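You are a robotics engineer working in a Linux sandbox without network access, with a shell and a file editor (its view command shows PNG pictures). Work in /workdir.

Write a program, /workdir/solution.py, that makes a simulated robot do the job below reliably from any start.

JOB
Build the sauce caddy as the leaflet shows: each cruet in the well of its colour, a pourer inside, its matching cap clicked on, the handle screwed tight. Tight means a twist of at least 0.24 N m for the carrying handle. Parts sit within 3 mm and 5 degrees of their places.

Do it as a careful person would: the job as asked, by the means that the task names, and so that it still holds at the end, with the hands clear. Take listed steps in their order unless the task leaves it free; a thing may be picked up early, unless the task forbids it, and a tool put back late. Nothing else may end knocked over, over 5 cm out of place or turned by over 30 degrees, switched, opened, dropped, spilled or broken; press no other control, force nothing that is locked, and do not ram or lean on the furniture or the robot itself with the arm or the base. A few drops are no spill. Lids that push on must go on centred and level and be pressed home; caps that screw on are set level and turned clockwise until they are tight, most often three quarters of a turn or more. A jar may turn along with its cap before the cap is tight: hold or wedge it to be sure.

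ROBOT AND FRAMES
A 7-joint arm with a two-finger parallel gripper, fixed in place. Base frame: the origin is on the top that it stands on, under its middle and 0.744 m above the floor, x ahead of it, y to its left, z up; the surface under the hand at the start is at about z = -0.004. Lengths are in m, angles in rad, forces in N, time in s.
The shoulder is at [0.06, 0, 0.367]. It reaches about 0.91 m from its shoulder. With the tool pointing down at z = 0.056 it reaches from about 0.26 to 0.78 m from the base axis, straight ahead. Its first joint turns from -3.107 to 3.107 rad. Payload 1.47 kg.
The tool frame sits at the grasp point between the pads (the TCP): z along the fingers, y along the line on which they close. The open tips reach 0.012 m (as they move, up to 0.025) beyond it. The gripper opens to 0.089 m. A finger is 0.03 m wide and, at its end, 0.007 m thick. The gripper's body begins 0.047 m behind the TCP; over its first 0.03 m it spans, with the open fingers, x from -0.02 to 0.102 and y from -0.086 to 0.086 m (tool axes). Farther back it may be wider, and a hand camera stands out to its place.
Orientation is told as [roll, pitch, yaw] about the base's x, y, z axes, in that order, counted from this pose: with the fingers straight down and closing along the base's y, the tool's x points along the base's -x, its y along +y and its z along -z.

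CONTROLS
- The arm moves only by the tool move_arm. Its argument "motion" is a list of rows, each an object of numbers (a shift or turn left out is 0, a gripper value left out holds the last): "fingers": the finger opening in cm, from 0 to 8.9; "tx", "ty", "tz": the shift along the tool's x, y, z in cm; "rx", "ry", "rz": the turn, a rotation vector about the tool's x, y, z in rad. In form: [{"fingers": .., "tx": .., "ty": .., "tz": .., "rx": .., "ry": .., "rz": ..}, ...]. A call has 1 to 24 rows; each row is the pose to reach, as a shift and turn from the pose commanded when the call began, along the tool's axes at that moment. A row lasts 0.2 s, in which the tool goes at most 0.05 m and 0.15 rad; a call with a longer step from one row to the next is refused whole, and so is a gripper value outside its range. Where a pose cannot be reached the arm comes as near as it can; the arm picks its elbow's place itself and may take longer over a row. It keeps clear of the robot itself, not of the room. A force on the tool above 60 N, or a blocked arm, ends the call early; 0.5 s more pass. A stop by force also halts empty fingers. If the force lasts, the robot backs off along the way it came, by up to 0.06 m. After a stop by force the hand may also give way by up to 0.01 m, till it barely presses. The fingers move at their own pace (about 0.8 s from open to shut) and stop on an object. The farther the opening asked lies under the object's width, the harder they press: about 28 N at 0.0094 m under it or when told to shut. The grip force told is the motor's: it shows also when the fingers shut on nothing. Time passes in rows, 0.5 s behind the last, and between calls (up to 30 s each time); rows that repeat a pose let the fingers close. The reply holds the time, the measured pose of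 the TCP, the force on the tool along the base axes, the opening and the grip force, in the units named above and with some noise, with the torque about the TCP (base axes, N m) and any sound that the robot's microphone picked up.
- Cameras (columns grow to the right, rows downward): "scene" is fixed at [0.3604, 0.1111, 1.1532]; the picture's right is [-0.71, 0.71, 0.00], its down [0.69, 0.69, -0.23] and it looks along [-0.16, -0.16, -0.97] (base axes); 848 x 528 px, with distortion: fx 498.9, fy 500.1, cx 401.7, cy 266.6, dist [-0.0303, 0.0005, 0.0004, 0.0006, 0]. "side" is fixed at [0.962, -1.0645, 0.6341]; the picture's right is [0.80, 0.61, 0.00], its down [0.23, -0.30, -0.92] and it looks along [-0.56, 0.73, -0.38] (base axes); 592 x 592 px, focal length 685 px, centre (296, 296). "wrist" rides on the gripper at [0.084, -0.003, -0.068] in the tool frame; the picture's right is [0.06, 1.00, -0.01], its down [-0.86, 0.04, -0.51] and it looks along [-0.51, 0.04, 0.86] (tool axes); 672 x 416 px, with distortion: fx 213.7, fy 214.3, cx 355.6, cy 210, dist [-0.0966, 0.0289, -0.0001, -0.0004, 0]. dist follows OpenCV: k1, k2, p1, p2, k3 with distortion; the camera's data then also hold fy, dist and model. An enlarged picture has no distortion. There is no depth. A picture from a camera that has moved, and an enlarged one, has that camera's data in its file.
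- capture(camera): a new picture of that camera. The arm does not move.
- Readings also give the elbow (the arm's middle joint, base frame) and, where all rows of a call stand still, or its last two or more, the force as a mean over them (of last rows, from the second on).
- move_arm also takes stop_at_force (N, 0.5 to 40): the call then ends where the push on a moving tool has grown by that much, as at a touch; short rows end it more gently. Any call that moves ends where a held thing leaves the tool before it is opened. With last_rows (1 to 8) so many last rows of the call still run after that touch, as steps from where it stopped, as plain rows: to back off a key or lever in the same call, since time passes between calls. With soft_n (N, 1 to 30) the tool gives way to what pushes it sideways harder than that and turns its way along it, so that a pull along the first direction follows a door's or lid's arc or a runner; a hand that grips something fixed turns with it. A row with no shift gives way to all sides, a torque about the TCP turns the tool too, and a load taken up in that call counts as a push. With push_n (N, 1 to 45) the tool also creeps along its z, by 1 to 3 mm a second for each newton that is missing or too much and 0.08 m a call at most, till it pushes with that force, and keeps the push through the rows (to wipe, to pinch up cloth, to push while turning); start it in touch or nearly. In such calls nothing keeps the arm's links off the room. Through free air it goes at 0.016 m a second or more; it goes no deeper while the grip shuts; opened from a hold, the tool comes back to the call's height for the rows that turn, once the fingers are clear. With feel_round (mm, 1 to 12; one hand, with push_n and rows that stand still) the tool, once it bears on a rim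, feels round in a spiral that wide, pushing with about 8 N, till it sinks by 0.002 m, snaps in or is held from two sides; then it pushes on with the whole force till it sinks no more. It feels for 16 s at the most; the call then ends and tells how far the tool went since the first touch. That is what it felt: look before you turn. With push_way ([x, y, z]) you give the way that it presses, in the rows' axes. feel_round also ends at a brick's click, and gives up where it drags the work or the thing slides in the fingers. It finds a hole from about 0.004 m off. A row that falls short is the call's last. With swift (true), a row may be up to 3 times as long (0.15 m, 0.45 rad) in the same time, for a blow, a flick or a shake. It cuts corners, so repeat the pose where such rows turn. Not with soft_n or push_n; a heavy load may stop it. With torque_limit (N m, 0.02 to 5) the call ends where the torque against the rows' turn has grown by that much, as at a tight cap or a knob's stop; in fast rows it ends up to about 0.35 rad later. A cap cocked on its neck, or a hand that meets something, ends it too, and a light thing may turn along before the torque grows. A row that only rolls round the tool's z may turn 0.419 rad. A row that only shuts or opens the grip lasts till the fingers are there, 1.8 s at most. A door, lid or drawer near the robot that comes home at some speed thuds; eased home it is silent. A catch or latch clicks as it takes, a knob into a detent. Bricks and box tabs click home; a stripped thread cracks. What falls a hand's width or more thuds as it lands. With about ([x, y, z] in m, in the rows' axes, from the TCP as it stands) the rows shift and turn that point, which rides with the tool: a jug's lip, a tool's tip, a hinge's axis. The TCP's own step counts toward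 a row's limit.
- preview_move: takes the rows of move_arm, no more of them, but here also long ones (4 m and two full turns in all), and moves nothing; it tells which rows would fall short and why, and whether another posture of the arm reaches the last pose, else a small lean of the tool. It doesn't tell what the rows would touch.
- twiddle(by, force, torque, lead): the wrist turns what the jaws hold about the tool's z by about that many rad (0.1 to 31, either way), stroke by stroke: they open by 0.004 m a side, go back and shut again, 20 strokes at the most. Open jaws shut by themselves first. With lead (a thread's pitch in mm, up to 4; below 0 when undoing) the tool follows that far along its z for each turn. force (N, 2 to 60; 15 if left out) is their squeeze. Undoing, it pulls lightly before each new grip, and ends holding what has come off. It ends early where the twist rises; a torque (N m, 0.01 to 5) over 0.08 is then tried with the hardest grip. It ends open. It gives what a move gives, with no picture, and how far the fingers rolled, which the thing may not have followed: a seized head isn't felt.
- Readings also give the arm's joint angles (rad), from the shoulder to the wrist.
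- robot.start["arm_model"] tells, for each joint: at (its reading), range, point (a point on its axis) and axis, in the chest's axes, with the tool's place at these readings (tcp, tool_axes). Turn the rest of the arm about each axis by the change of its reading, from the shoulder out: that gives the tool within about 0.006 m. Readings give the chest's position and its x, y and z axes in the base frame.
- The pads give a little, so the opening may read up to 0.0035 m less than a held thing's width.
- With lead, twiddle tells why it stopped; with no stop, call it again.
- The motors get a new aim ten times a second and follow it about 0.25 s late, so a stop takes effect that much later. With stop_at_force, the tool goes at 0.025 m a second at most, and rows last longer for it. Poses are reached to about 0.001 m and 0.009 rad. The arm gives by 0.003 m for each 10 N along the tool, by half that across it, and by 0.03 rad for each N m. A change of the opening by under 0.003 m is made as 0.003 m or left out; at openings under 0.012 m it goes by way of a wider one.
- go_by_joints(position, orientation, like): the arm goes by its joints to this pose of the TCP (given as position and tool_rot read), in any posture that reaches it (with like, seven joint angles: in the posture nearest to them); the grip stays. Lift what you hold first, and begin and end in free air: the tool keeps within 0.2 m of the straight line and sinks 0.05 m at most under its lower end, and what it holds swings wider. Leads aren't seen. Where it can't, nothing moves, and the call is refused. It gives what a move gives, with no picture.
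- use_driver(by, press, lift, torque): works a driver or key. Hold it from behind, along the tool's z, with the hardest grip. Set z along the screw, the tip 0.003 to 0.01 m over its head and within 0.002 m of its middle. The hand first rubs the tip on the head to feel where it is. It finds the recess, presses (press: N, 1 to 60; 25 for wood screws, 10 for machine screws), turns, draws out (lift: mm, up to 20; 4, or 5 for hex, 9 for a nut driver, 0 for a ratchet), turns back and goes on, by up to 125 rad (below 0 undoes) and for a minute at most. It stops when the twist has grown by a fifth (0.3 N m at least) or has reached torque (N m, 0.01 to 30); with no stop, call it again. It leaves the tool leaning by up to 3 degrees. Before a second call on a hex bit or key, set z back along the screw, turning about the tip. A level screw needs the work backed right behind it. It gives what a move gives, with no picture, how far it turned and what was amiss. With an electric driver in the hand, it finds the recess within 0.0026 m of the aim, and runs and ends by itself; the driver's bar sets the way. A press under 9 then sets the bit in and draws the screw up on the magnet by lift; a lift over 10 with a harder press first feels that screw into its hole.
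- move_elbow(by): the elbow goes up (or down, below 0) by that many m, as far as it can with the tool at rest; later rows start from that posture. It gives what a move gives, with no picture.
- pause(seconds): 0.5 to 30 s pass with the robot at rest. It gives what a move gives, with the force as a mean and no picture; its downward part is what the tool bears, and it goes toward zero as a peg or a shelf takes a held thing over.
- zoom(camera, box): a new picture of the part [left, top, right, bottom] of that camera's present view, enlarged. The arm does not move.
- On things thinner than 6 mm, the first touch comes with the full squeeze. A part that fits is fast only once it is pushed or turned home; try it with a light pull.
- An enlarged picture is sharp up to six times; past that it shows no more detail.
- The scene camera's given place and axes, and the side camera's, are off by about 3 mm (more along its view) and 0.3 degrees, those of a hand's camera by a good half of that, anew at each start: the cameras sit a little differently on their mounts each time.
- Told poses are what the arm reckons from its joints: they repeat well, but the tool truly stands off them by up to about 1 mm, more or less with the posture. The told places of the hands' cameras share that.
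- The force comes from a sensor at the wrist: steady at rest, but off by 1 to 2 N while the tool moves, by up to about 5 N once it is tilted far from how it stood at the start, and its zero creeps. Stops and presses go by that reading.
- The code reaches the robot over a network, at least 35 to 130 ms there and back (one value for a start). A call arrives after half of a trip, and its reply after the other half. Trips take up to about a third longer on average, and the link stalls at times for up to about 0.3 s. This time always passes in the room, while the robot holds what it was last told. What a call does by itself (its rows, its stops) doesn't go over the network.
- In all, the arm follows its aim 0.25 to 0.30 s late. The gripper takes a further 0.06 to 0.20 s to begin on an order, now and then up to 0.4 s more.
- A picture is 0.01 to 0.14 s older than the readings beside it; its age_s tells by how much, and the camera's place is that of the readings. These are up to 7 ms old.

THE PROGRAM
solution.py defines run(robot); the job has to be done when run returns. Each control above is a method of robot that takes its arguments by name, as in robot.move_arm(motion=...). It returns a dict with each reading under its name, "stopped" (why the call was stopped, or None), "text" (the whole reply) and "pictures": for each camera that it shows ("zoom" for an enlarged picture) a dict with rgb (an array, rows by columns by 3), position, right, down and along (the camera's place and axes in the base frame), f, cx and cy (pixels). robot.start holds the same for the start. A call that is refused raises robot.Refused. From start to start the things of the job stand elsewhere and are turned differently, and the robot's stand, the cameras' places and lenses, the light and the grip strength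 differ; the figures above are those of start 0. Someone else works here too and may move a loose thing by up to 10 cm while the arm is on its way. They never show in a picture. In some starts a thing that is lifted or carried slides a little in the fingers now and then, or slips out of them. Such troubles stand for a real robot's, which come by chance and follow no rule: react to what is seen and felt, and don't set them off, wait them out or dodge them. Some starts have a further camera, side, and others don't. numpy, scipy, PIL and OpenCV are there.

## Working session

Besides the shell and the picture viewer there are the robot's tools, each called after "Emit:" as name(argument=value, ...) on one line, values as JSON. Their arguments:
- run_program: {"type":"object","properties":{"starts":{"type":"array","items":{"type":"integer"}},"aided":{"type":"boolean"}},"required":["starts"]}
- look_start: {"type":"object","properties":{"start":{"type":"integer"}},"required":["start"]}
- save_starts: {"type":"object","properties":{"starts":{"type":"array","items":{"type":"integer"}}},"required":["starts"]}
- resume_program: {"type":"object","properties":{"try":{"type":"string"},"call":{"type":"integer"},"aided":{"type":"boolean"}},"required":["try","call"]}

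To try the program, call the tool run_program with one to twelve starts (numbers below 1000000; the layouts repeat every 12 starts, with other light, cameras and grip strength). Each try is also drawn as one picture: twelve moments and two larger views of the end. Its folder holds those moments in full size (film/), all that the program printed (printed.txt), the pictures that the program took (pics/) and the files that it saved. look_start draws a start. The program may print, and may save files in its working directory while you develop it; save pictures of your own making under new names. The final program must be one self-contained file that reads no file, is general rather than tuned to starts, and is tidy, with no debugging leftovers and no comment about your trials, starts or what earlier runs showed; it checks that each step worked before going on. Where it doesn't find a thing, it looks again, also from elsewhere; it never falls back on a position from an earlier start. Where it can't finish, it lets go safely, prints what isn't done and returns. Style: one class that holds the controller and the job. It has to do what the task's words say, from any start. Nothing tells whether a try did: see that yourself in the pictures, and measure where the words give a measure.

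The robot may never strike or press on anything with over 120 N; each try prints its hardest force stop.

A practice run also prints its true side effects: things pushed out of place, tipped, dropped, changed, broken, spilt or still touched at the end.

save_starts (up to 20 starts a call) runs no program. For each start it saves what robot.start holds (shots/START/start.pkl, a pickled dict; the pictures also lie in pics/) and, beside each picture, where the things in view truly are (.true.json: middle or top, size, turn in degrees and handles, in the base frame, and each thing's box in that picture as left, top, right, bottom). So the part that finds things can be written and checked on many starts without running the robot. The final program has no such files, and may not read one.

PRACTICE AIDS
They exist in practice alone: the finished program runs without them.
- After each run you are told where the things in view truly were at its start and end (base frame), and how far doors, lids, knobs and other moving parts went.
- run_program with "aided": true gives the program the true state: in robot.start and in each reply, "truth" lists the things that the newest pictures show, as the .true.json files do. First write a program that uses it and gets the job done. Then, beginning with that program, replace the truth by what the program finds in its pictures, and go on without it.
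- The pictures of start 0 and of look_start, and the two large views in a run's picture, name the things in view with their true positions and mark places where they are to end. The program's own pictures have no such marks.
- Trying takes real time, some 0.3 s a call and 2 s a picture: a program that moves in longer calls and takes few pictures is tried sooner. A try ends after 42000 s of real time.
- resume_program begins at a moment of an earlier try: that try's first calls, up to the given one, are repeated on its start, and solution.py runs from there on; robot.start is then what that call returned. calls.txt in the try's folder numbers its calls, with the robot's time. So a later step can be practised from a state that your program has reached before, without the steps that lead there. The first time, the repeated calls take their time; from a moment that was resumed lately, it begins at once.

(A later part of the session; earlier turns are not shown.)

```bash
cd /workdir && cat src/10_head.py src/20_arm.py
```

```text
"""Builds the sauce caddy: sleeve, cruets, guard, handle, pourers and caps, in the leaflet's order.

Every part is a set of turned solids whose edges are fitted to enlarged pictures of the wrist
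camera. Poses are 4 x 4 matrices in the base frame; a part's origin is the middle of its foot.
"""
import itertools
import re
from types import SimpleNamespace

import cv2
import numpy as np
from scipy import ndimage
from scipy.optimize import linear_sum_assignment
from scipy.spatial import ConvexHull
from scipy.spatial.transform import Rotation

COLOURS = ("green", "red", "yellow", "black", "white")
FIFTH = 2 * np.pi / 5

# The kit's proportions in mm; its true size is measured. A solid has an outer wall and a bore,
# both as (radius, height) from the foot up, and the circles that show as edges (rims).
WELL_CIRCLE = 58.0
WELLS = [(WELL_CIRCLE * np.cos(k * FIFTH), WELL_CIRCLE * np.sin(k * FIFTH)) for k in range(5)]
SHAPES = {
    "base": [dict(wall=[(88.5, 0), (88.5, 16.8), (87.4, 18.7)], rims=[(87.8, 18.4)]),
             dict(wall=[(4, 18.7), (4, 72.5), (2.8, 74)], rims=[(2.8, 74)])]
            + [dict(at=at, wall=[(26.3, 18.7), (26.3, 25.9)], bore=[(21.8, 18.7), (21.8, 24.6), (23.2, 25.9)],
                    rims=[(26.3, 18.8), (26.3, 25.9), (21.8, 18.8), (21.8, 24.6)]) for at in WELLS],
    "guard": [dict(wall=[(11, 0), (11, 16)], bore=[(4.5, 0), (4.5, 16)], rims=[(10.9, 16), (4.5, 16)])]
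             + [dict(at=at, wall=[(26.8, 0), (26.8, 5.1)], bore=[(23, 0), (23, 5.1)],
                     rims=[(26.8, 5.1), (23, 5.1)]) for at in WELLS],
    "sleeve": [dict(wall=[(9, 0), (9, 25.5), (8.5, 26)], bore=[(4.65, 0), (4.65, 24.8), (5.7, 26)],
                    rims=[(9, 0.8), (8.8, 25.8), (4.65, 24.8)])],
    "cruet": [dict(wall=[(20, 0), (21, 1.5), (21, 46.5), (19.9, 50), (11.8, 60), (11.8, 76)],
                   bore=[(8.2, 20), (8.2, 74.7), (9.4, 76)],
                   rims=[(20.9, 1.4), (11.7, 75.7), (8.2, 74.7)])],
    "pourer": [dict(wall=[(7.7, 0), (7.7, 10), (11.4, 10), (11.4, 18), (4.8, 18), (2.9, 29)],
                    rims=[(7.7, 1), (11.4, 10), (11.4, 18), (4.8, 18), (2.9, 29), (1.4, 29)])],
    "cap": [dict(wall=[(16, 0), (16, 31.5), (14.5, 33)], bore=[(13, 0), (12.3, 1), (12.3, 30)],
                 rims=[(16, 0.3), (12.3, 1), (15.8, 31.7)])],
    "handle": [dict(wall=[(14, 0), (14, 4), (8, 9), (8, 62), (10, 62), (16.8, 70), (16.8, 82), (11.7, 90)],
                    bore=[(5, 0), (4.3, 1), (4.3, 20)], rims=[(14, 0), (14, 4), (10, 62), (11.7, 90)])],
}
# The ways a part can rest on the table: its axis' tilt in degrees, and the height (mm) of its plainest edges.
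RESTS = {
    "base": [(0, 24)],
    "guard": [(0, 5)],
    "sleeve": [(0, 25.5), (90, 9)],
    "cruet": [(0, 75.3), (90, 21)],
    "pourer": [(0, 18), (68, 10), (90, 11), (128, 8)],
    "cap": [(0, 32), (90, 16), (180, 32.5)],
    "handle": [(87.5, 15), (0, 90), (180, 90)],
}
# Paint against the table beside it: redness, yellowness and lightness, as logarithms of ratios.
PAINTS = {"green": (-0.4, 0.15, -0.45), "red": (0.65, 0.45, -0.45), "yellow": (0.17, 0.95, -0.15),
          "black": (0.0, 0.05, -0.75), "white": (0.0, 0.07, 0.25)}
# Heights in mm over a part's foot: where it is gripped (and how wide it is there) and how low the fingertips go.
# seat is the height of its foot in the finished caddy; from entry above that it can touch what it goes onto,
# and from guided above it, it may be let go. span (m) is how much a picture of it takes in.
HANDLING = {
    "sleeve": SimpleNamespace(grip=17, width=18, tips=8, seat=18, entry=56, guided=25, span=0.085),
    "cruet": SimpleNamespace(grip=38, width=42, tips=28, seat=18, entry=7, guided=3.5, span=0.12),
    "guard": SimpleNamespace(grip=12, width=22, tips=6.5, seat=44, entry=30, guided=10, span=0.2),
    "handle": SimpleNamespace(grip=76, width=32.5, tips=62, seat=60, entry=14, guided=9, span=0.14),
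    "pourer": SimpleNamespace(grip=14, width=22.8, tips=7, seat=84, entry=10, guided=6, span=0.085),
    "cap": SimpleNamespace(grip=23, width=32, tips=14, seat=86, entry=27, guided=4, span=0.085),
}
STEPS = ([("sleeve", None)] + [("cruet", colour) for colour in COLOURS] + [("guard", None), ("handle", None)]
         + [("pourer", colour) for colour in COLOURS] + [("cap", colour) for colour in COLOURS])
# The least score of a fit that is believed.
PLAIN = {"base": 0.38, "guard": 0.55, "sleeve": 0.5, "cruet": 0.45, "pourer": 0.5, "cap": 0.5, "handle": 0.45}

SHOULDER, SHOULDER_HEIGHT = np.array([0.06, 0.0]), 0.367
FINGERS_DOWN = np.diag([-1.0, 1.0, -1.0, 1.0])
UP = np.array([0.0, 0.0, 1.0])
LOOKOUT_HEIGHT = 0.35
WIDEST = 0.089
SIDEWAYS_GIVE = 0.0002  # m for each newton
TWISTS = np.linspace(-2.85, 2.85, 39)
DETOUR = 12.0  # the awkwardness from which it pays to set a part down and grip it anew
FACET = np.pi / 4  # the handle's head has eight sides
STROKE, WOUND_BACK = 5 * FACET, -2.3
TIGHT = 0.24  # N m
# A finger's stretches: from and to how far behind its tip, and how thick.
FINGER = ((0, 0.017, 0.007), (0.017, 0.04, 0.0115), (0.04, 0.054, 0.018), (0.054, 0.067, 0.028))
CORNERS = np.array([(x, y, z) for x in (0, 1) for y in (0, 1) for z in (0, 1)])


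class CaddyBuilder:
    """The arm's controller, its eyes and the job."""

    def __init__(self, robot):
        self.robot = robot
        self.parts, self.base, self.wells = [], None, {}
        self.held = self.grip = None
        self.snapped, self.sprung = False, np.zeros(3)
        self.read(robot.start)
        self.mount_fix, self.scale, self.table = np.eye(4), 1.0, -0.004
        self.first_view = self.view_of(robot.start["pictures"]["wrist"])
        self.overviews, self.work_area, self.roomy_places = [], None, None
        self.tried = []

    # ------------------------------------------------------------------ geometry

    @staticmethod
    def frame(shift=(0, 0, 0), turn=(0, 0, 0)):
        pose = np.eye(4)
        pose[:3, :3] = cv2.Rodrigues(np.array(turn, float))[0]
        pose[:3, 3] = shift
        return pose

    @staticmethod
    def apply(pose, points):
        return np.asarray(points) @ pose[:3, :3].T + pose[:3, 3]

    @staticmethod
    def wrap(angle, period=2 * np.pi):
        return (angle + period / 2) % period - period / 2

    @staticmethod
    def bearing(position):
        return np.arctan2(position[1] - SHOULDER[1], position[0] - SHOULDER[0])

    def tool_pose(self, position, twist, lean=0.0):
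        """At twist 0 the camera is on the side away from the robot; a lean above 0 raises the camera."""
        yaw = self.bearing(position) + np.pi - twist
        return self.frame(position, yaw * UP) @ FINGERS_DOWN @ self.frame(turn=(0, lean, 0))

    def stance(self, pose):
        """A tool pose as x, y, z, twist and lean."""
        twist = self.wrap(self.bearing(pose[:3, 3]) + np.pi - np.arctan2(-pose[0, 1], pose[1, 1]))
        return np.array([*pose[:3, 3], twist, np.arctan2(pose[2, 0], -pose[2, 2])])

    def raised(self, pose, by):
        return self.frame(by * UP) @ pose

    def backed(self, pose, by):
        return pose @ self.frame(-by * UP)

    # ------------------------------------------------------------------ the arm

    def read(self, reply):
        """Takes in the readings; a part that has left the fingers interrupts whatever was under way."""
        self.reply, self.gap, self.joints = reply, reply["grip_width"], reply["joint angles"]
        self.force = np.array(reply["contact_force"])
        self.snapped |= bool(re.search(r"heard:.*(snap|click)", reply["text"]))
        turn = Rotation.from_euler("xyz", reply["tool_rot"]).as_rotvec()
        self.tool = self.frame(reply["position"], turn) @ FINGERS_DOWN
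        if self.held:
            part = self.held
            part.pose = self.tool @ self.grip
            if self.gap < self.width(part.kind) - 0.007:
                self.held, part.lost = None, True
                part.pose = self.resting(part.kind, self.middle(part))
                raise InterruptedError(f"the {part.kind} slipped out of the fingers")

    def rows(self, poses, opening=None):
        rows, turn = [], np.zeros(3)
        for step in np.linalg.inv(self.tool) @ np.array(poses):
            short = Rotation.from_matrix(step[:3, :3]).as_rotvec()
            long = short * (1 - 2 * np.pi / max(np.linalg.norm(short), 1e-9))
            turn = short if np.linalg.norm(short - turn) < np.pi else long
            values = np.r_[100 * step[:3, 3], turn].round(6).tolist()
            rows.append(dict(zip(("tx", "ty", "tz", "rx", "ry", "rz"), values)))
            if opening is not None:
                rows[-1]["fingers"] = round(100 * float(np.clip(opening, 0, WIDEST)), 3)
        return rows

    def follow(self, poses, opening=None, **options):
        """Moves through the poses, one a row, and tells whether the tool got to the last."""
        for first in range(0, len(poses), 24):
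            batch = poses[first:first + 24]
            self.read(self.robot.move_arm(motion=self.rows(batch, opening), **options))
            if self.reply["stopped"] or np.linalg.norm((self.tool - batch[-1])[:3] * [0.1, 0.1, 0.1, 1]) > 0.007:
                return False
        return True

    def path(self, start, goal, step=0.045):
        """Poses a row apart between two stances, on a line that bends to keep the wrist off the shoulder."""
        stances = np.linspace(start, goal, 200)
        stances[:, 4] *= 1 - min(1, abs(goal[3] - start[3]) / 2.5) * np.sin(np.linspace(0, np.pi, 200))
        spokes = stances[:, :2] - SHOULDER
        radii = np.linalg.norm(spokes, axis=1)
        wrist = radii - 0.25 * np.sin(stances[:, 4]) * np.cos(stances[:, 3])
        stances[:, :2] += spokes * (np.maximum(min(wrist[0], wrist[-1], 0.3) - wrist, 0) / radii)[:, None]
        steps = np.diff(stances, axis=0)
        turns = np.hypot(np.diff(self.bearing(stances.T)) - steps[:, 3], steps[:, 4])
        gone = np.r_[0, np.cumsum(np.maximum(np.linalg.norm(steps[:, :3], axis=1) / step, turns / 0.13))]
        marks = np.linspace(0, gone[-1], int(gone[-1]) + 2)[1:]
        stances = np.column_stack([np.interp(marks, gone, column) for column in stances.T])
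        return [self.tool_pose(stance[:3], *stance[3:]) for stance in stances]

    def move(self, goal, step=0.045, opening=None, **options):
        return self.follow(self.path(self.stance(self.tool), self.stance(goal), step), opening, **options)

    def go(self, goal, step=0.045, opening=None, **options):
        """A move that has to arrive."""
        if not self.move(goal, step, opening, **options):
            self.follow([self.tool] * 3)
            raise InterruptedError("the hand did not get where it was sent")

    def roll(self, by, step=0.4, **options):
        """Turns the hand about its own axis, clockwise as seen from behind it."""
        angles = np.linspace(0, by, int(abs(by) / step) + 2)[1:]
        return self.follow([self.tool @ self.frame(turn=angle * UP) for angle in angles], **options)

    def set_fingers(self, opening):
        self.follow([self.tool], opening)

    def press(self, force):
        """Bears straight down in small steps, until the force is reached or something snaps in or gives way."""
        start = self.tool[:3, 3]
        while self.force[2] < force and not self.snapped and start[2] - self.tool[2, 3] < 0.005:
            goal = self.frame([*(start - self.tool[:3, 3] + SIDEWAYS_GIVE * self.force)[:2], -0.002]) @ self.tool
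            if not self.follow([goal]) or self.sprung[2] < -0.03:
                break
            self.sprung += (goal - self.tool)[:3, 3]

    def ease_off(self):
        """Takes back what the arm has given in pressing, so that it doesn't spring when it comes free."""
        sprung, self.sprung = self.sprung, np.zeros(3)
        if sprung.any():
            self.follow([self.frame(-sprung) @ self.tool])

    def route(self, start, goal):
        """Up, across and down, no higher than it takes to pass over what stands in the way."""
        points, boxes = self.obstacles(self.held), self.hand_boxes(self.gap if self.held else WIDEST)
        if self.held:
            load = self.apply(np.linalg.inv(self.tool), self.surface(self.held))
            boxes = np.r_[boxes, [[load.min(0), load.max(0)]]]
        hanging = -min((self.corners(boxes) @ pose[2, :3]).min() for pose in (start, goal))
        start, goal = self.stance(start), self.stance(goal)
        lowest = max(start[2], goal[2], self.table + 0.1 + hanging)
        for height in np.arange(lowest, max(lowest, 0.3) + 0.01, 0.02):
            begin, end = (np.r_[stance[:2], height, stance[3:]] for stance in (start, goal))
            if self.clearance(self.path(begin, end, 0.02), boxes, points).min() > 0.015:
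                break
        return [self.path(start, begin), self.path(begin, end), self.path(end, goal)]

    def reachable(self, poses):
        keep = np.unique(np.linspace(0, len(poses) - 1, 24).round().astype(int))
        reply = self.robot.preview_move(motion=self.rows([poses[k] for k in keep]))
        return not re.search(r"would fall short: row", reply["text"])

    def travel(self, goal, opening=None):
        for leg in self.route(self.tool, goal):
            if abs(leg[-1] - self.tool).max() > 0.01:
                self.go(leg[-1], opening=opening)

    def get_ready(self):
        """Brings the hand ahead of the robot, high up, with the elbow up and the wrist untwisted."""
        start = self.stance(self.tool)
        start[3] = self.joints[6] + self.wrap(start[3] - self.joints[6])
        high = np.r_[start[:2], LOOKOUT_HEIGHT, start[3:]]
        self.follow(self.path(start, high) + self.path(high, np.array([0.36, 0, LOOKOUT_HEIGHT, 0, 0])), WIDEST)
        self.unwind(0.0)

    def unwind(self, twist):
        """Takes the posture with the elbow over the line to the hand, if the arm can."""
        position = self.tool[:3, 3]
        orientation = Rotation.from_matrix((self.tool_pose(position, twist) @ FINGERS_DOWN)[:3, :3]).as_euler("xyz")
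        like = [float(self.bearing(position)), -0.3, 0.0, 2.4, 0.0, 1.1, float(twist)]
        try:
            self.read(self.robot.go_by_joints(position=position.tolist(), orientation=orientation.tolist(), like=like))
        except self.robot.Refused:
            pass

    def keep_posture(self):
        """Unwinds the arm at a roomy place when its elbow has wandered or its wrist has flipped."""
        twist, lean = self.stance(self.tool)[3:]
        if max(abs(self.joints[2]), abs(self.joints[4])) > 0.9 + abs(lean) or self.joints[5] < 0:
            self.travel(self.tool_pose([*self.roomy_place(self.tool[:2, 3]), 0.3], twist))
            self.unwind(np.clip(twist, -2.5, 2.5))

    # ------------------------------------------------------------------ room for the hand

    @staticmethod
    def tip_reach(gap):
        """How far the fingertips, which swing on links, reach beyond the tool's origin."""
        return np.sqrt(0.055 ** 2 - (gap / 2 - 0.0085) ** 2) - 0.03

    def finger_boxes(self, gap):
        """The fingers with their links, and the palm, as boxes (low and high corner in the tool's frame)."""
        tip = self.tip_reach(gap)
        finger = np.array([[(-0.015, gap / 2, tip - far), (0.015, gap / 2 + thick, tip - near)]
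                           for near, far, thick in FINGER])
        return np.sort(np.r_[finger, finger * [1, -1, 1], [[(-0.02, -0.045, -0.085), (0.03, 0.045, -0.047)]]], axis=1)

    def hand_boxes(self, gap):
        """The fingers, followed by the bulky boxes: the outer links, the camera, the gripper's body and the wrist."""
        bulge = 0.054 + 0.36 * gap
        return np.r_[self.finger_boxes(gap),
                     [[(-0.018, -bulge, -0.085), (0.018, bulge, self.tip_reach(gap) - 0.066)],
                      [(0.02, -0.032, -0.11), (0.112, 0.032, -0.044)],
                      [(-0.055, -0.05, -0.17), (0.07, 0.05, -0.072)],
                      [(-0.055, -0.055, -0.3), (0.055, 0.055, -0.17)]]]

    @staticmethod
    def corners(boxes):
        return (boxes[:, :1] + CORNERS * (boxes[:, 1:] - boxes[:, :1])).reshape(-1, 3)

    def surface(self, part):
        """Points spread over a part's outside."""
        points = []
        for solid in SHAPES[part.kind]:
            wall, (x, y) = np.array(solid["wall"]), solid.get("at", (0, 0))
            between = np.arange(wall[0, 1] + 8, wall[-1, 1], 10)
            for radius, height in [*wall, *zip(np.interp(between, wall[:, 1], wall[:, 0]), between)]:
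                angle = np.linspace(0, 2 * np.pi, 6 + int(radius / 2), endpoint=False)
                points.append(np.column_stack([x + radius * np.cos(angle), y + radius * np.sin(angle),
                                               np.full_like(angle, height)]))
        return self.apply(part.pose, np.vstack(points) * self.scale * 1e-3)

    def obstacles(self, but=None):
        return np.vstack([self.surface(part) for part in self.parts if part is not but])

    @staticmethod
    def clearance(poses, boxes, points):
        """For each tool pose, how far the boxes stay from the points (below 0: how deep they cut in)."""
        middles, halves = boxes.mean(1), (boxes[:, 1] - boxes[:, 0]) / 2
        low, high = boxes.min((0, 1)) - 0.04, boxes.max((0, 1)) + 0.04
        least = []
        for pose in poses:
            local = (points - pose[:3, 3]) @ pose[:3, :3]
            outside = abs(local[((local > low) & (local < high)).all(1), None] - middles) - halves
            distances = np.linalg.norm(np.maximum(outside, 0), axis=2) + np.minimum(outside.max(2), 0)
            least.append(distances.min(initial=0.04))
        return np.array(least)

    def beyond_work_area(self, points):
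        return (points[..., :2] @ self.work_area[:, :2].T + self.work_area[:, 2]).max(-1)

    def seen_free(self, points):
        """Which of a (rows, columns, 3) array of points have bare table behind them in some overview."""
        return np.any([self.in_sight(view, points) & (self.sample(view.bare, self.project(view, points)) > 0.5)
                       for view in self.overviews], axis=0)

    def roomy_place(self, near):
        return self.roomy_places[np.linalg.norm(self.roomy_places - near[:2], axis=1).argmin()]

    def doubt(self, poses, boxes):
        """For each tool pose, how far the hand goes where walls or foreign things might stand."""
        corners = self.corners(boxes) @ np.swapaxes(poses[:, :3, :3], 1, 2) + poses[:, None, :3, 3]
        bulk = corners[:, -32:]
        sunk = (corners[..., 2].min(1) < self.table + 0.001) | (bulk[..., 2].min(1) < self.table + 0.008)
        return (0.25 * (~self.seen_free(bulk) & (bulk[..., 2] < 0.2)).sum(1) + np.where(sunk, np.inf, 0)
                + 40 * np.maximum(self.beyond_work_area(bulk).max(1) - 0.05, 0))

    def strain(self, poses):
        """For each tool pose, how much the arm has to fold up, stretch or twist."""
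        twist, lean = np.array([self.stance(pose)[3:] for pose in poses]).T
        axes = poses[:, :3, 2]
        wrists = poses[:, :3, 3] - 0.247 * axes - [*SHOULDER, SHOULDER_HEIGHT]
        to_elbow = 0.29 * UP - wrists
        to_elbow /= np.linalg.norm(to_elbow, axis=1, keepdims=True)
        offsets = to_elbow - axes * (to_elbow * axes).sum(1, keepdims=True)
        reach = np.linalg.norm(wrists + 0.076 * offsets / np.linalg.norm(offsets, axis=1, keepdims=True), axis=1)
        outward = np.sin(lean) * np.cos(twist) - np.linalg.norm(wrists[:, :2], axis=1)
        folded, stretched, twisted = np.maximum(0.2 - reach, 0), np.maximum(reach - 0.6, 0), abs(twist) - 2.4
        return (60 * folded + 100 * np.maximum(folded - 0.03, 0) + 60 * stretched + 15 * np.maximum(outward, 0)
                + 4 * abs(lean) + 0.05 * abs(twist) + np.where(twisted > 0.5, np.inf, 2 * np.maximum(twisted, 0)))

    def awkwardness(self, poses, opening, part, back):
        """What speaks against each tool pose at a part; back(pose, by) gives the way out of it."""
        poses, boxes, points = np.array(poses), self.hand_boxes(opening), self.obstacles(part)
        cost = self.doubt(poses, boxes) + self.strain(poses)
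        for pose in self.tried:
            cost += self.likeness(poses, pose)
        possible = np.isfinite(cost)
        room = np.min([self.clearance([back(pose, by) for pose in poses[possible]], boxes, points)
                       for by in (0, 0.03, 0.06)], axis=0)
        cost[possible] += np.where(room < 0.001, np.inf, 5 * np.maximum(1 - room / 0.02, 0) ** 2)
        return cost

    @staticmethod
    def likeness(poses, pose):
        return np.exp(-(((poses - pose) * [1, 1, 1, 20]) ** 2).sum((1, 2)) / 0.3)

    def best_pose(self, poses, cost, back, hover):
        """The index of the cheapest tool pose that the arm can reach, coming from hover (m) away."""
        poses, cost = np.array(poses), np.array(cost)
        for _ in range(25):
            best = cost.argmin()
            if not np.isfinite(cost[best]):
                break
            over = back(poses[best], hover)
            way = sum(self.route(self.tool, over), []) + self.path(self.stance(over), self.stance(poses[best]), 0.02)
            if self.reachable(way):
                self.tried.append(poses[best])
                return best
            cost += 1.5 * self.likeness(poses, poses[best])
            cost[best] = np.inf
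        return None
```

```bash
cd /workdir && cat src/30_vision.py src/40_survey.py
```

```text
    # ------------------------------------------------------------------ pictures

    def view_of(self, picture):
        """A picture with its camera and its colour gradients."""
        told = np.eye(4)
        told[:3] = np.column_stack([picture[key] for key in ("right", "down", "along", "position")])
        rgb = np.asarray(picture["rgb"], np.float32)
        slopes = self.slopes(rgb)
        grain = max(0.3, float(np.median(np.linalg.norm(slopes[0][::3, ::3], axis=2))))
        return SimpleNamespace(
            rgb=rgb, slopes=slopes, grain=grain, field=self.edge_field(slopes, grain),
            told=told, tool=self.tool, gap=self.gap,
            focal=np.array([picture["f"], picture.get("fy", picture["f"])]),
            centre=np.array([picture["cx"], picture["cy"]]) - 0.5,
            dist=picture.get("dist"), size=np.array(rgb.shape[1::-1]))

    def look(self, point, span):
        """An enlarged picture of the wrist camera that is about span (m) high at the point."""
        whole = self.first_view
        point = self.apply(whole.tool @ np.linalg.inv(self.tool), point)
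        power = np.clip(whole.size[1] / span / self.pixels_per_metre(whole, point), 1.05, 6)
        half = whole.size / power / 2
        middle = np.clip(self.project(whole, point), half, whole.size - half)
        reply = self.robot.zoom(camera="wrist", box=np.r_[middle - half, middle + half].tolist())
        return self.view_of(reply["pictures"]["zoom"])

    @staticmethod
    def slopes(rgb):
        smooth = cv2.GaussianBlur(rgb, (0, 0), 0.7)
        return [cv2.Scharr(smooth, cv2.CV_32F, dx, 1 - dx, scale=1 / 32) for dx in (1, 0)]

    @staticmethod
    def edge_field(slopes, grain):
        """Per pixel, how plain an edge is (0 to 1) times the cosine and sine of twice its normal's angle."""
        gx, gy = slopes
        xx, yy, xy = (gx * gx).sum(2), (gy * gy).sum(2), (gx * gy).sum(2)
        size = np.sqrt(xx + yy)
        ridge = np.clip(size - cv2.GaussianBlur(size, (0, 0), 2.5) - 0.5 * grain, 0, None)
        plain = ridge / (ridge + 1.5 * grain + 0.1 * size) / (xx + yy + 1e-6)
        return cv2.GaussianBlur(np.dstack([(xx - yy) * plain, 2 * xy * plain]), (0, 0), 0.6)

    @staticmethod
    def sample(image, pixels):
        """The image's values at a (rows, columns, 2) array of pixel places."""
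        return cv2.remap(image, pixels.astype(np.float32), None, cv2.INTER_LINEAR,
                         borderMode=cv2.BORDER_REPLICATE)

    def camera(self, view):
        return view.told @ self.mount_fix

    def project(self, view, points, camera=None):
        camera = self.camera(view) if camera is None else camera
        local = (points - camera[:3, 3]) @ camera[:3, :3]
        flat = local[..., :2] / np.maximum(local[..., 2:], 1e-3)
        if view.dist is not None:
            r2 = np.minimum((flat ** 2).sum(-1, keepdims=True), 4.0)
            flat = flat * (1 + r2 * (view.dist[0] + r2 * view.dist[1]))
        return flat * view.focal + view.centre

    def in_sight(self, view, points):
        """Which points lie inside the picture and are not hidden by the hand."""
        pixels = self.project(view, points)
        seen = ((pixels > 3) & (pixels < view.size - 4)).all(-1)
        to_tool = np.linalg.inv(view.tool)
        eye = self.apply(to_tool, self.camera(view)[:3, 3])
        rays = self.apply(to_tool, points) - eye + 1e-9
        for low, high in self.finger_boxes(view.gap):
            a, b = (low - 0.001 - eye) / rays, (high + 0.001 - eye) / rays
            enter, leave = np.minimum(a, b).max(-1), np.maximum(a, b).min(-1)
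            seen &= ~((enter < leave) & (enter < 1) & (leave > 0))
        return seen

    # ------------------------------------------------------------------ edge models

    @staticmethod
    def solid_edges(solid, eye, pitch):
        """Points and directions along a solid's rims and its outline as seen from the eye (mm)."""
        origin = np.array([*solid.get("at", (0, 0)), 0.0])
        eye = eye - origin
        points, ways = [], []
        profile = np.array([(0, solid["wall"][0][1]), *solid["wall"], (0, solid["wall"][-1][1])])
        bends = [(*profile[k], np.diff(profile[k - 1:k + 2], axis=0)) for k in range(1, len(profile) - 1)
                 if np.linalg.norm(profile[k] - solid["rims"], axis=1).min() > 5.5 and profile[k, 1] > 20]
        for radius, height, faces in [(*rim, None) for rim in solid["rims"]] + bends:
            angle = np.linspace(0, 2 * np.pi, max(12, int(2 * np.pi * radius / pitch)), endpoint=False)
            if faces is not None:
                outward = eye[0] * np.cos(angle) + eye[1] * np.sin(angle) - radius
                below, above = (dz * outward - dr * (eye[2] - height) for dr, dz in faces)
                angle = angle[below * above < 0]
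            cos, sin = np.cos(angle), np.sin(angle)
            points.append(np.column_stack([radius * cos, radius * sin, np.full_like(cos, height)]))
            ways.append(np.column_stack([-sin, cos, 0 * cos]))
        for (r0, z0), (r1, z1) in zip(solid["wall"], solid["wall"][1:]):
            if z1 - z0 < 2:
                continue
            grazing = (r0 + (r1 - r0) / (z1 - z0) * (eye[2] - z0)) / (np.hypot(*eye[:2]) + 1e-6)
            if abs(grazing) < 1:
                count = int(np.ceil((z1 - z0) * np.hypot(*eye[:2]) / np.linalg.norm(eye) / pitch))
                share = (np.arange(count)[:, None] + 0.5) / count
                for angle in np.arctan2(eye[1], eye[0]) + np.array([-1, 1]) * np.arccos(grazing):
                    a, b = (np.array([r * np.cos(angle), r * np.sin(angle), z]) for r, z in ((r0, z0), (r1, z1)))
                    points.append(a + share * (b - a))
                    ways.append(np.tile((b - a) / np.linalg.norm(b - a), (count, 1)))
        return np.vstack(points) + origin, np.vstack(ways)

    @staticmethod
    def hidden_by(kind, points, eye, skin=-0.15):
        """Which points a part hides from the eye; both in its own frame (mm)."""
        rays = eye - points
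        rays /= np.linalg.norm(rays, axis=1, keepdims=True)
        steps = np.r_[0.8, 1.5, 2.5, np.arange(4, 30, 2.0), np.arange(30, 170, 4.0)]
        path = (points[:, None] + rays[:, None] * steps[:, None]).reshape(-1, 3)
        inside = np.zeros(len(path), bool)
        for solid in SHAPES[kind]:
            wall, (x, y) = np.array(solid["wall"]), solid.get("at", (0, 0))
            near = np.flatnonzero((path[:, 2] > wall[0, 1] - skin) & (path[:, 2] < wall[-1, 1] + skin))
            radius, height = np.hypot(path[near, 0] - x, path[near, 1] - y), path[near, 2]
            solid_there = radius < np.interp(height, wall[:, 1], wall[:, 0]) + skin
            if "bore" in solid:
                bore = np.array(solid["bore"])
                solid_there &= radius > np.interp(height, bore[:, 1], bore[:, 0], -1, -1) - skin
            inside[near[solid_there]] = True
        return inside.reshape(len(points), len(steps)).any(1)

    def pieces(self, part):
        """A part by itself or, for the base, with all that has been put on it."""
        riders = [rider for rider in self.parts if part.kind == "base" and rider.seat is not None]
        return [part] + [SimpleNamespace(kind=rider.kind, pose=part.pose @ rider.seat) for rider in riders]

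    def edges_seen(self, view, part, others=()):
        """The edge points of a part that the view can show, their directions (part's frame, m) and their share."""
        unit = self.scale * 1e-3
        lens = self.camera(view)[:3, 3]
        pieces = self.pieces(part)
        others = [other for other in others if part.kind != "base" or other.seat is None]
        points, ways, count = [], [], 0
        for piece in pieces:
            eye = self.apply(np.linalg.inv(piece.pose), lens) / unit
            pitch = max(2.5 * np.linalg.norm(eye) / view.focal[0], 3.0 if len(SHAPES[part.kind]) > 1 else 0.7)
            own, along = map(np.vstack, zip(*(self.solid_edges(s, eye, pitch) for s in SHAPES[piece.kind])))
            keep = ~self.hidden_by(piece.kind, own, eye)
            count += keep.sum()
            world = self.apply(piece.pose, own * unit)
            keep &= self.in_sight(view, world)
            for other in pieces + others:
                if other is not piece and keep.any() and np.linalg.norm((other.pose - piece.pose)[:2, 3]) < 0.13:
                    inverse = np.linalg.inv(other.pose)
                    keep[keep] = ~self.hidden_by(other.kind, self.apply(inverse, world[keep]) / unit,
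                                                 self.apply(inverse, lens) / unit, skin=0.3)
            points.append(world[keep])
            ways.append(along[keep] @ piece.pose[:3, :3].T)
        points = self.apply(np.linalg.inv(part.pose), np.vstack(points))
        return points, np.vstack(ways) @ part.pose[:3, :3], len(points) / max(count, 1)

    def pixels_per_metre(self, view, point):
        camera = self.camera(view)
        return view.focal[0] / max(0.02, (point - camera[:3, 3]) @ camera[:3, 2])

    def drawn(self, view, poses, points, ways):
        """Pixels and unit normals of a part's edges, for one pose or a stack of them."""
        turn = np.swapaxes(poses[..., :3, :3], -1, -2)
        world = points @ turn + poses[..., None, :3, 3]
        pixels = self.project(view, world)
        along = self.project(view, world + 1e-4 * ways @ turn) - pixels
        return pixels, along[..., ::-1] * [1, -1] / (np.linalg.norm(along, axis=-1, keepdims=True) + 1e-12)

    def rate_poses(self, view, poses, points, ways, step):
        """How well each of many poses, about step (m) apart, lies on the picture's edges."""
        thin = slice(None, None, len(points) // 250 + 1)
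        pixels, normals = self.drawn(view, poses, points[thin], ways[thin])
        blur = 0.4 * step * self.pixels_per_metre(view, self.apply(poses[0], points.mean(0)))
        field = self.sample(cv2.GaussianBlur(view.field, (0, 0), blur) if blur > 0.7 else view.field, pixels)
        nx, ny = normals[..., 0], normals[..., 1]
        return (field[..., 0] * (nx * nx - ny * ny) + field[..., 1] * 2 * nx * ny).mean(1)

    def match_edges(self, view, pose, points, ways, reach):
        """Looks across each model edge, about as far as reach (m), for the picture's edge."""
        pixels, normals = self.drawn(view, pose, points, ways)
        along = normals[:, ::-1] * [-1, 1]
        span = max(1.5, reach * self.pixels_per_metre(view, self.apply(pose, points.mean(0))))
        steps = np.arange(-np.ceil(span) - 3, np.ceil(span) + 4)
        probes = pixels[:, None] + normals[:, None] * steps[:, None]
        gx, gy = (sum(self.sample(slope, probes + k * along[:, None]) for k in (-1.5, 0, 1.5)) / 3
                  for slope in view.slopes)
        across, lengthwise = (np.linalg.norm(gx * way[:, None, :1] + gy * way[:, None, 1:], axis=2)
                              for way in (normals, along))
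        before, middle, after = across[:, 2:-4], across[:, 3:-3], across[:, 4:-2]
        plain = np.clip((middle - np.minimum(across[:, :-6], across[:, 6:])) / view.grain - 0.7, 0, None)
        plain = plain / (plain + 1.5)
        plain *= (middle >= before) & (middle > after) & (lengthwise[:, 3:-3] < 0.5 * middle)
        merit = plain * middle ** 0.25 * np.exp(-(steps[3:-3] / span) ** 2)
        pick = np.arange(len(points)), merit.argmax(1)
        bend = np.minimum(before[pick] - 2 * middle[pick] + after[pick], -1e-6)
        offsets = steps[3:-3][pick[1]] + np.clip(0.5 * (before[pick] - after[pick]) / bend, -0.5, 0.5)
        return SimpleNamespace(view=view, points=points, normals=normals,
                               pixels=pixels + normals * offsets[:, None],
                               weights=plain[pick] / (1 + (offsets / (0.7 * span)) ** 4))

    @staticmethod
    def solve(matches, draw, slack, values=None):
        """Least squares for the values that put draw(values, match) on the matched edges.

        slack is each value's expected spread about zero.
        """
        slack = np.asarray(slack, float)
        values = np.zeros(len(slack)) if values is None else values
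        for _ in range(2):
            normal, pull = np.eye(len(slack)), -values / slack
            for match in matches:
                miss, *nudged = (((match.pixels - draw(values + nudge, match)) * match.normals).sum(1)
                                 for nudge in [0, *np.diag(slack / 100)])
                slope = (miss - np.array(nudged)) * 100
                normal += (slope * match.weights / 9) @ slope.T
                pull += (slope * match.weights / 9) @ miss
            values = values + np.linalg.solve(normal, pull) * slack
        return values

    def fit(self, view, part, search=0.006, rise=0.0, tilt=0.0, others=(), trials=None, level=0.005):
        """Fits a part near its pose and gives a copy with the new pose and a score from 0 to 1.

        search is how far to slide it level first (unless trial poses are given); rise (m) and
        tilt (rad) are how far its height and its axis are expected to be off.
        """
        found = SimpleNamespace(**{**vars(part), "score": 0.0, "shown": 0.0, "match": None})
        others = [other for other in others if other is not part]
        points, ways, _ = self.edges_seen(view, found, others)
        if len(points) < 12:
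            return found
        step = max(0.0007, search / 10)
        if trials is None:
            offsets = np.arange(-round(search / step), round(search / step) + 1) * step
            trials = np.tile(part.pose, (len(offsets) ** 2, 1, 1))
            trials[:, :2, 3] += np.reshape(np.meshgrid(offsets, offsets), (2, -1)).T
        found.pose = start = trials[self.rate_poses(view, trials, points, ways, step).argmax()]
        points, ways, found.shown = self.edges_seen(view, found, others)
        if len(points) < 12:
            return found
        pivot = self.apply(start, points.mean(0))

        def moved(values):
            return self.frame(pivot + values[:3], values[3:]) @ self.frame(-pivot) @ start

        spin = 0.1 if len(SHAPES[part.kind]) > 1 or abs(start[2, 2]) < 0.9 else 0.0
        values = None
        for reach in (0.0015, 0.001, 0.001, 0.0006, 0.0006):
            values = self.solve([self.match_edges(view, found.pose, points, ways, reach)],
                                lambda x, _: self.project(view, self.apply(moved(x), points)),
                                np.array([level, level, rise, tilt, tilt, spin]) + 1e-6, values)
            found.pose = moved(values)
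        found.match = self.match_edges(view, found.pose, points, ways, 0.0007)
        found.score = float(found.match.weights.mean())
        return found

    def fit_mount(self, pose, sightings):
        """The wrist camera's true seat, the kit's size and the base's pose, from several fits of the base."""

        def draw(values, match):
            camera = self.camera(match.view) @ self.frame(values[7:10], values[10:])
            placed = pose @ self.frame(values[:3], values[3:6])
            return self.project(match.view, self.apply(placed, match.points * (1 + values[6])), camera)

        values = self.solve([sighting.match for sighting in sightings], draw,
                            [0.01] * 3 + [0.002, 0.002, 0.05, 0.03] + [0.002] * 3 + [0.004] * 3)
        self.mount_fix = self.mount_fix @ self.frame(values[7:10], values[10:])
        self.scale *= 1 + values[6]
        return pose @ self.frame(values[:3], [0, 0, values[5]])

    # ------------------------------------------------------------------ finding parts

    def resting(self, kind, place, yaw=0.0, tilt=0.0):
        """The pose of a part that rests on the table with the middle of its axis over a place."""
        wall = np.vstack([solid["wall"] for solid in SHAPES[kind]]) * self.scale * 1e-3
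        pose = self.frame(turn=yaw * UP) @ self.frame(turn=(0, tilt, 0))
        pose[:2, 3] = place[:2] - pose[:2, 2] * wall[:, 1].max() / 2
        pose[2, 3] = self.table + (wall[:, 0] * np.sin(tilt) - wall[:, 1] * np.cos(tilt)).max()
        return pose

    def length(self, kind):
        return max(solid["wall"][-1][1] for solid in SHAPES[kind]) * self.scale * 1e-3

    def middle(self, part):
        return self.apply(part.pose, UP * self.length(part.kind) / 2)

    def likely_poses(self, view, kind, rest, around, radius, count):
        """The best places for a resting part, by matching its edges in the picture laid flat."""
        tilt, level = np.radians(rest[0]), self.table + rest[1] * self.scale * 1e-3
        lens, unit = self.camera(view)[:3, 3], self.scale * 1e-3
        ticks = np.linspace(-radius, radius, 60)
        area = np.column_stack([np.reshape(np.meshgrid(ticks, ticks), (2, -1)).T + around[:2], np.full(3600, level)])
        area = area[self.in_sight(view, area)]
        if len(area) < 9:
            return []
        centre = area.mean(0)
        cell = np.clip(1 / self.pixels_per_metre(view, centre), 0.001, 0.002)
        xs, ys = (np.arange(area[:, k].min() - 0.05, area[:, k].max() + 0.05, cell) for k in (0, 1))
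        pixels = self.project(view, np.dstack([*np.meshgrid(xs, ys), np.full((len(ys), len(xs)), level)]))
        field = self.edge_field(self.slopes(self.sample(view.rgb, pixels)), view.grain)
        field *= ((pixels > 1) & (pixels < view.size - 2)).all(-1, keepdims=True)
        lying = 0 < rest[0] < 180
        field = cv2.GaussianBlur(field, (0, 0), 1.2 if lying or len(SHAPES[kind]) > 1 else 0.6)
        yaws = (np.arange(0, 2 * np.pi, 0.1) if lying else
                np.arange(0, FIFTH, 0.04) if len(SHAPES[kind]) > 1 else np.zeros(1))
        best, best_yaw = np.zeros((2, *field.shape[:2]))
        for yaw in yaws:
            pose = self.resting(kind, centre, yaw, tilt)
            eye = self.apply(np.linalg.inv(pose), lens) / unit
            points, ways = map(np.vstack, zip(*(self.solid_edges(s, eye, 1.0) for s in SHAPES[kind])))
            points, ways = self.apply(pose, points * unit), ways @ pose[:3, :3].T
            keep = abs(points[:, 2] - level) < (0.7 * rest[1] if lying else 2) * unit
            a, b = (lens[:2] + (p - lens)[:, :2] * (level - lens[2]) / (p[:, 2:] - lens[2])
                    for p in (points[keep], points[keep] + 1e-4 * ways[keep]))
            twice = 2 * np.arctan2(*(b - a).T[::-1])
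            cells = np.round((a - centre[:2]) / cell).astype(int)
            half = abs(cells).max()
            response = 0
            for channel, wave in enumerate((-np.cos(twice), -np.sin(twice))):
                kernel = np.zeros((2 * half + 1, 2 * half + 1), np.float32)
                np.add.at(kernel, (cells[:, 1] + half, cells[:, 0] + half), wave / len(wave))
                response = response + cv2.filter2D(field[..., channel], -1, kernel, borderType=cv2.BORDER_CONSTANT)
            best_yaw[response > best] = yaw
            best = np.maximum(best, response)
        best *= np.hypot(*np.meshgrid(xs - around[0], ys - around[1])) < radius
        rows, columns = np.nonzero((best == ndimage.maximum_filter(best, int(0.016 / cell))) & (best > 0.03))
        return [self.resting(kind, np.array([xs[columns[k]], ys[rows[k]]]), best_yaw[rows[k], columns[k]], tilt)
                for k in np.argsort(-best[rows, columns])[:count]]

    @staticmethod
    def tint(rgb):
        return np.log(rgb + 20) @ np.array([[1, 0.5, 1 / 3], [-1, 0.5, 1 / 3], [0, -1, 1 / 3]], np.float32)

    def paint(self, view, part, well=None):
        """A part's colour (or that of a well's ring) against the table, as in PAINTS."""
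        unit = self.scale * 1e-3
        circles = ([(24.8, 26), (26.3, 23), (21.8, 22)] if part.kind == "base" else
                   [(21, 40), (21, 25), (17, 53.6), (14, 57.3)] if part.kind == "cruet" else
                   [(16, 12), (16, 20), (16, 27), (14, 33), (14.5, 0)])
        angle = np.linspace(0, 2 * np.pi, 36, endpoint=False)
        x, y = (0, 0) if well is None else WELLS[well]
        points = np.vstack([np.column_stack([x + r * np.cos(angle), y + r * np.sin(angle), z + 0 * angle])
                            for r, z in circles])
        eye = self.apply(np.linalg.inv(part.pose), self.camera(view)[:3, 3]) / unit
        world = self.apply(part.pose, points * unit)
        keep = ~self.hidden_by(part.kind, points, eye) & self.in_sight(view, world)
        if keep.sum() < 10:
            return np.full(3, np.nan)
        own = np.median(self.sample(view.rgb, self.project(view, world[keep])[None])[0], axis=0)
        distance = (100 if part.kind == "base" else 45) * unit
        beside = np.column_stack([distance * np.cos(angle), distance * np.sin(angle), 0 * angle])
        beside = self.project(view, beside + [*self.middle(part)[:2], self.table])
        return self.tint(own) - self.tint(np.median(self.sample(view.rgb, beside[None])[0], axis=0))

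    def sightings(self, views, kind, rests, around, radius, count, others=()):
        """Where the views show a part of a kind, best first, each rated by all views that have it in sight."""
        seeds = [self.fit(view, SimpleNamespace(kind=kind, pose=pose), 0.002, others=others)
                 for view in views for rest in rests
                 for pose in self.likely_poses(view, kind, rest, around, radius, count)]
        found = []
        for seed in sorted(seeds, key=lambda seed: -seed.score * seed.shown ** 0.5):
            if seed.score < 0.4 or seed.shown < 0.4 or any(
                    np.linalg.norm(self.middle(seed) - self.middle(other)) < 0.008 for other in found):
                continue
            fits = [self.fit(view, seed, 0.0025, others=others) for view in views
                    if self.in_sight(view, self.middle(seed)[None])[0]]
            fits = sorted((fit for fit in fits if fit.shown > 0.6), key=lambda fit: -fit.score)[:3] or [seed]
            seed.score = np.average([0.4] + [fit.score for fit in fits], weights=[0.3] + [fit.shown for fit in fits])
            seed.fits = fits
            found.append(seed)
        return sorted(found, key=lambda part: -part.score)

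    # ------------------------------------------------------------------ taking stock

    def look_wide(self):
        """Two pictures that together cover the table on one side of the hand."""
        camera = self.tool @ np.linalg.inv(self.first_view.tool) @ self.first_view.told
        return [self.look(self.apply(camera, (side, -0.19, 1)), 0.83) for side in (-0.42, 0.42)]

    def overview(self, position, twist):
        self.move(self.tool_pose([*position[:2], LOOKOUT_HEIGHT], twist), opening=WIDEST)
        return self.look_wide()

    def find_base(self, position):
        """Finds the base, and roughly the kit's size, by looking round from over a place."""
        for twist in (0.0, 1.5, 2.9, -1.5):
            best = []
            for view in self.overview(position, twist):
                for self.scale in np.arange(0.88, 1.13, 0.04):
                    for pose in self.likely_poses(view, "base", RESTS["base"][0], position, 0.5, 1):
                        base = self.fit(view, SimpleNamespace(kind="base", pose=pose), 0.002, rise=0.01)
                        best.append((base.score * min(1, base.shown + 0.3), self.scale, base))
            merit, self.scale, base = max(best, key=lambda entry: entry[0], default=(0, 1.0, None))
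            if merit > 0.5:
                return base
        raise RuntimeError("the base was not found")

    def measure_base(self):
        """Views the base from all sides, which also tells the table's height and the camera's true seat."""
        position = self.tool[:3, 3]
        for _ in range(4):
            base = self.find_base(position)
            position, views = base.pose[:3, 3], []
            for distance, twist, lean in ((0.28, -1.2, 0), (0.16, -2.2, 0.3), (0.1, -1, 0), (0.13, 0, -0.4),
                                          (0.16, 1, 0), (0.1, 2.2, 0.3), (0.28, 1.5, 0)):
                self.move(self.backed(self.tool_pose(position + 0.045 * UP, twist, lean), distance))
                views.append(self.look(position + 0.02 * UP, 0.22))
                seen = self.fit(views[-1], base, 0.012, rise=0.01, tilt=0.01)
                if seen.score < PLAIN["base"]:
                    break
            else:
                for search in (0.012, 0.004, 0.002):
                    fits = [self.fit(view, base, search, rise=0.01, tilt=0.01) for view in views]
                    base.pose = self.fit_mount(base.pose, fits)
                fits = [self.fit(view, base, 0.002) for view in views]
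                if max(np.linalg.norm((fit.pose - base.pose)[:3, 3]) for fit in fits) < 0.0015:
                    paints = [np.nanmedian([self.paint(view, base, well) for view in views], axis=0)
                              for well in range(5)]
                    self.wells = dict(zip(self.name_colours(paints), WELLS))
                    self.base, self.parts, self.table = base, [base], base.pose[2, 3]
                    base.colour, base.seat, base.lost, base.paint = None, None, False, paints
                    return
        raise RuntimeError("the base could not be measured")

    @staticmethod
    def name_colours(paints):
        """Gives each of five paints another of the five colours."""
        misfit = ((np.nan_to_num(paints)[:, None] - [PAINTS[colour] for colour in COLOURS]) ** 2).sum(2)
        return [COLOURS[k] for k in linear_sum_assignment(misfit)[1]]

    def overlap(self, one, other):
        """Whether two parts would take up the same piece of the table."""
        one, other = (cv2.convexHull(self.surface(part)[:, :2].astype(np.float32) * 1e3) for part in (one, other))
        return cv2.intersectConvexConvex(one, other)[0] > 0.2 * min(map(cv2.contourArea, (one, other)))

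    def find_parts(self):
        """Finds all loose parts; while some are missing it looks from further places."""
        middle = self.bearing(self.base.pose[:3, 3])
        rounds = [[(-0.55, 0.4, 1.57), (-0.55, 0.4, -1.57), (0, 0.4, -1.57), (0, 0.4, 1.57),
                   (0.55, 0.4, 1.57), (0.55, 0.4, -1.57)],
                  [(0.8, 0.3, -2.4), (0.8, 0.3, 0), (0.8, 0.3, 2.4), (-0.8, 0.3, 2.4), (-0.8, 0.3, 0),
                   (-0.8, 0.3, -2.4)],
                  [(-0.4, 0.55, -1.57), (-0.4, 0.55, 1.57), (0.4, 0.55, 1.57), (0.4, 0.55, -1.57)]]
        for stations in rounds:
            for aside, radius, twist in stations:
                place = SHOULDER + radius * np.array([np.cos(middle + aside), np.sin(middle + aside)])
                self.overviews += self.overview(place, twist)
            missing = self.sort_out(self.overviews)
            if not missing:
                break
        else:
            raise RuntimeError("not found: " + ", ".join(missing))
        for kind in ("cruet", "cap"):
            five = [part for part in self.parts if part.kind == kind]
            for part in five:
                part.paint = np.nanmedian([self.paint(fit.match.view, fit) for fit in part.fits], axis=0)
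            for part, colour in zip(five, self.name_colours([part.paint for part in five])):
                part.colour = colour
        self.map_free_space()

    def sort_out(self, views):
        """Takes the best sightings that can all be true at once, and tells which kinds are still missing."""
        missing = [kind for kind, _ in STEPS]
        seen = [part for kind in HANDLING for part in self.sightings(
            views, kind, RESTS[kind][:1], self.base.pose[:3, 3], 0.7, missing.count(kind) + 2)]
        self.parts = [self.base]
        for part in sorted(seen, key=lambda part: -part.score - 0.1 * (part.kind in ("handle", "cruet"))):
            if part.kind in missing and part.score > PLAIN[part.kind] and not any(
                    self.overlap(part, other) for other in self.parts):
                part.colour, part.seat, part.lost = None, None, False
                self.parts.append(part)
                missing.remove(part.kind)
        return missing

    def map_free_space(self):
        """Notes the area over which the kit lies, where in it the hand has room, and what looks like bare table."""
        self.work_area = ConvexHull(np.r_[self.obstacles()[:, :2], [SHOULDER]]).equations
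        places = np.array([SHOULDER + radius * np.array([np.cos(angle), np.sin(angle)])
                           for radius in np.arange(0.31, 0.53, 0.035) for angle in np.arange(-2, 2, 0.035 / radius)])
        beyond = self.beyond_work_area(places)
        self.roomy_places = places[beyond <= max(-0.05, np.sort(beyond)[15])]
        angle = np.linspace(0, 2 * np.pi, 12, endpoint=False)
        ring = np.column_stack([0.04 * np.cos(angle), 0.04 * np.sin(angle), 0 * angle])
        beside = np.vstack([ring + [*part.pose[:2, 3], self.table] for part in self.parts[1:]])
        tints = [self.tint(cv2.blur(view.rgb, (5, 5))) for view in self.overviews]
        samples = np.vstack([self.sample(tint, self.project(view, beside)[None])[0][self.in_sight(view, beside)]
                             for view, tint in zip(self.overviews, tints)])
        usual = np.median(samples, axis=0)
        spread = np.maximum(5 * np.median(abs(samples - usual), axis=0), [0.04, 0.06, 0.2])
        for view, tint in zip(self.overviews, tints):
            view.bare = cv2.blur((abs(tint - usual) < spread).all(2).astype(np.float32), (15, 15)) ** 3
```

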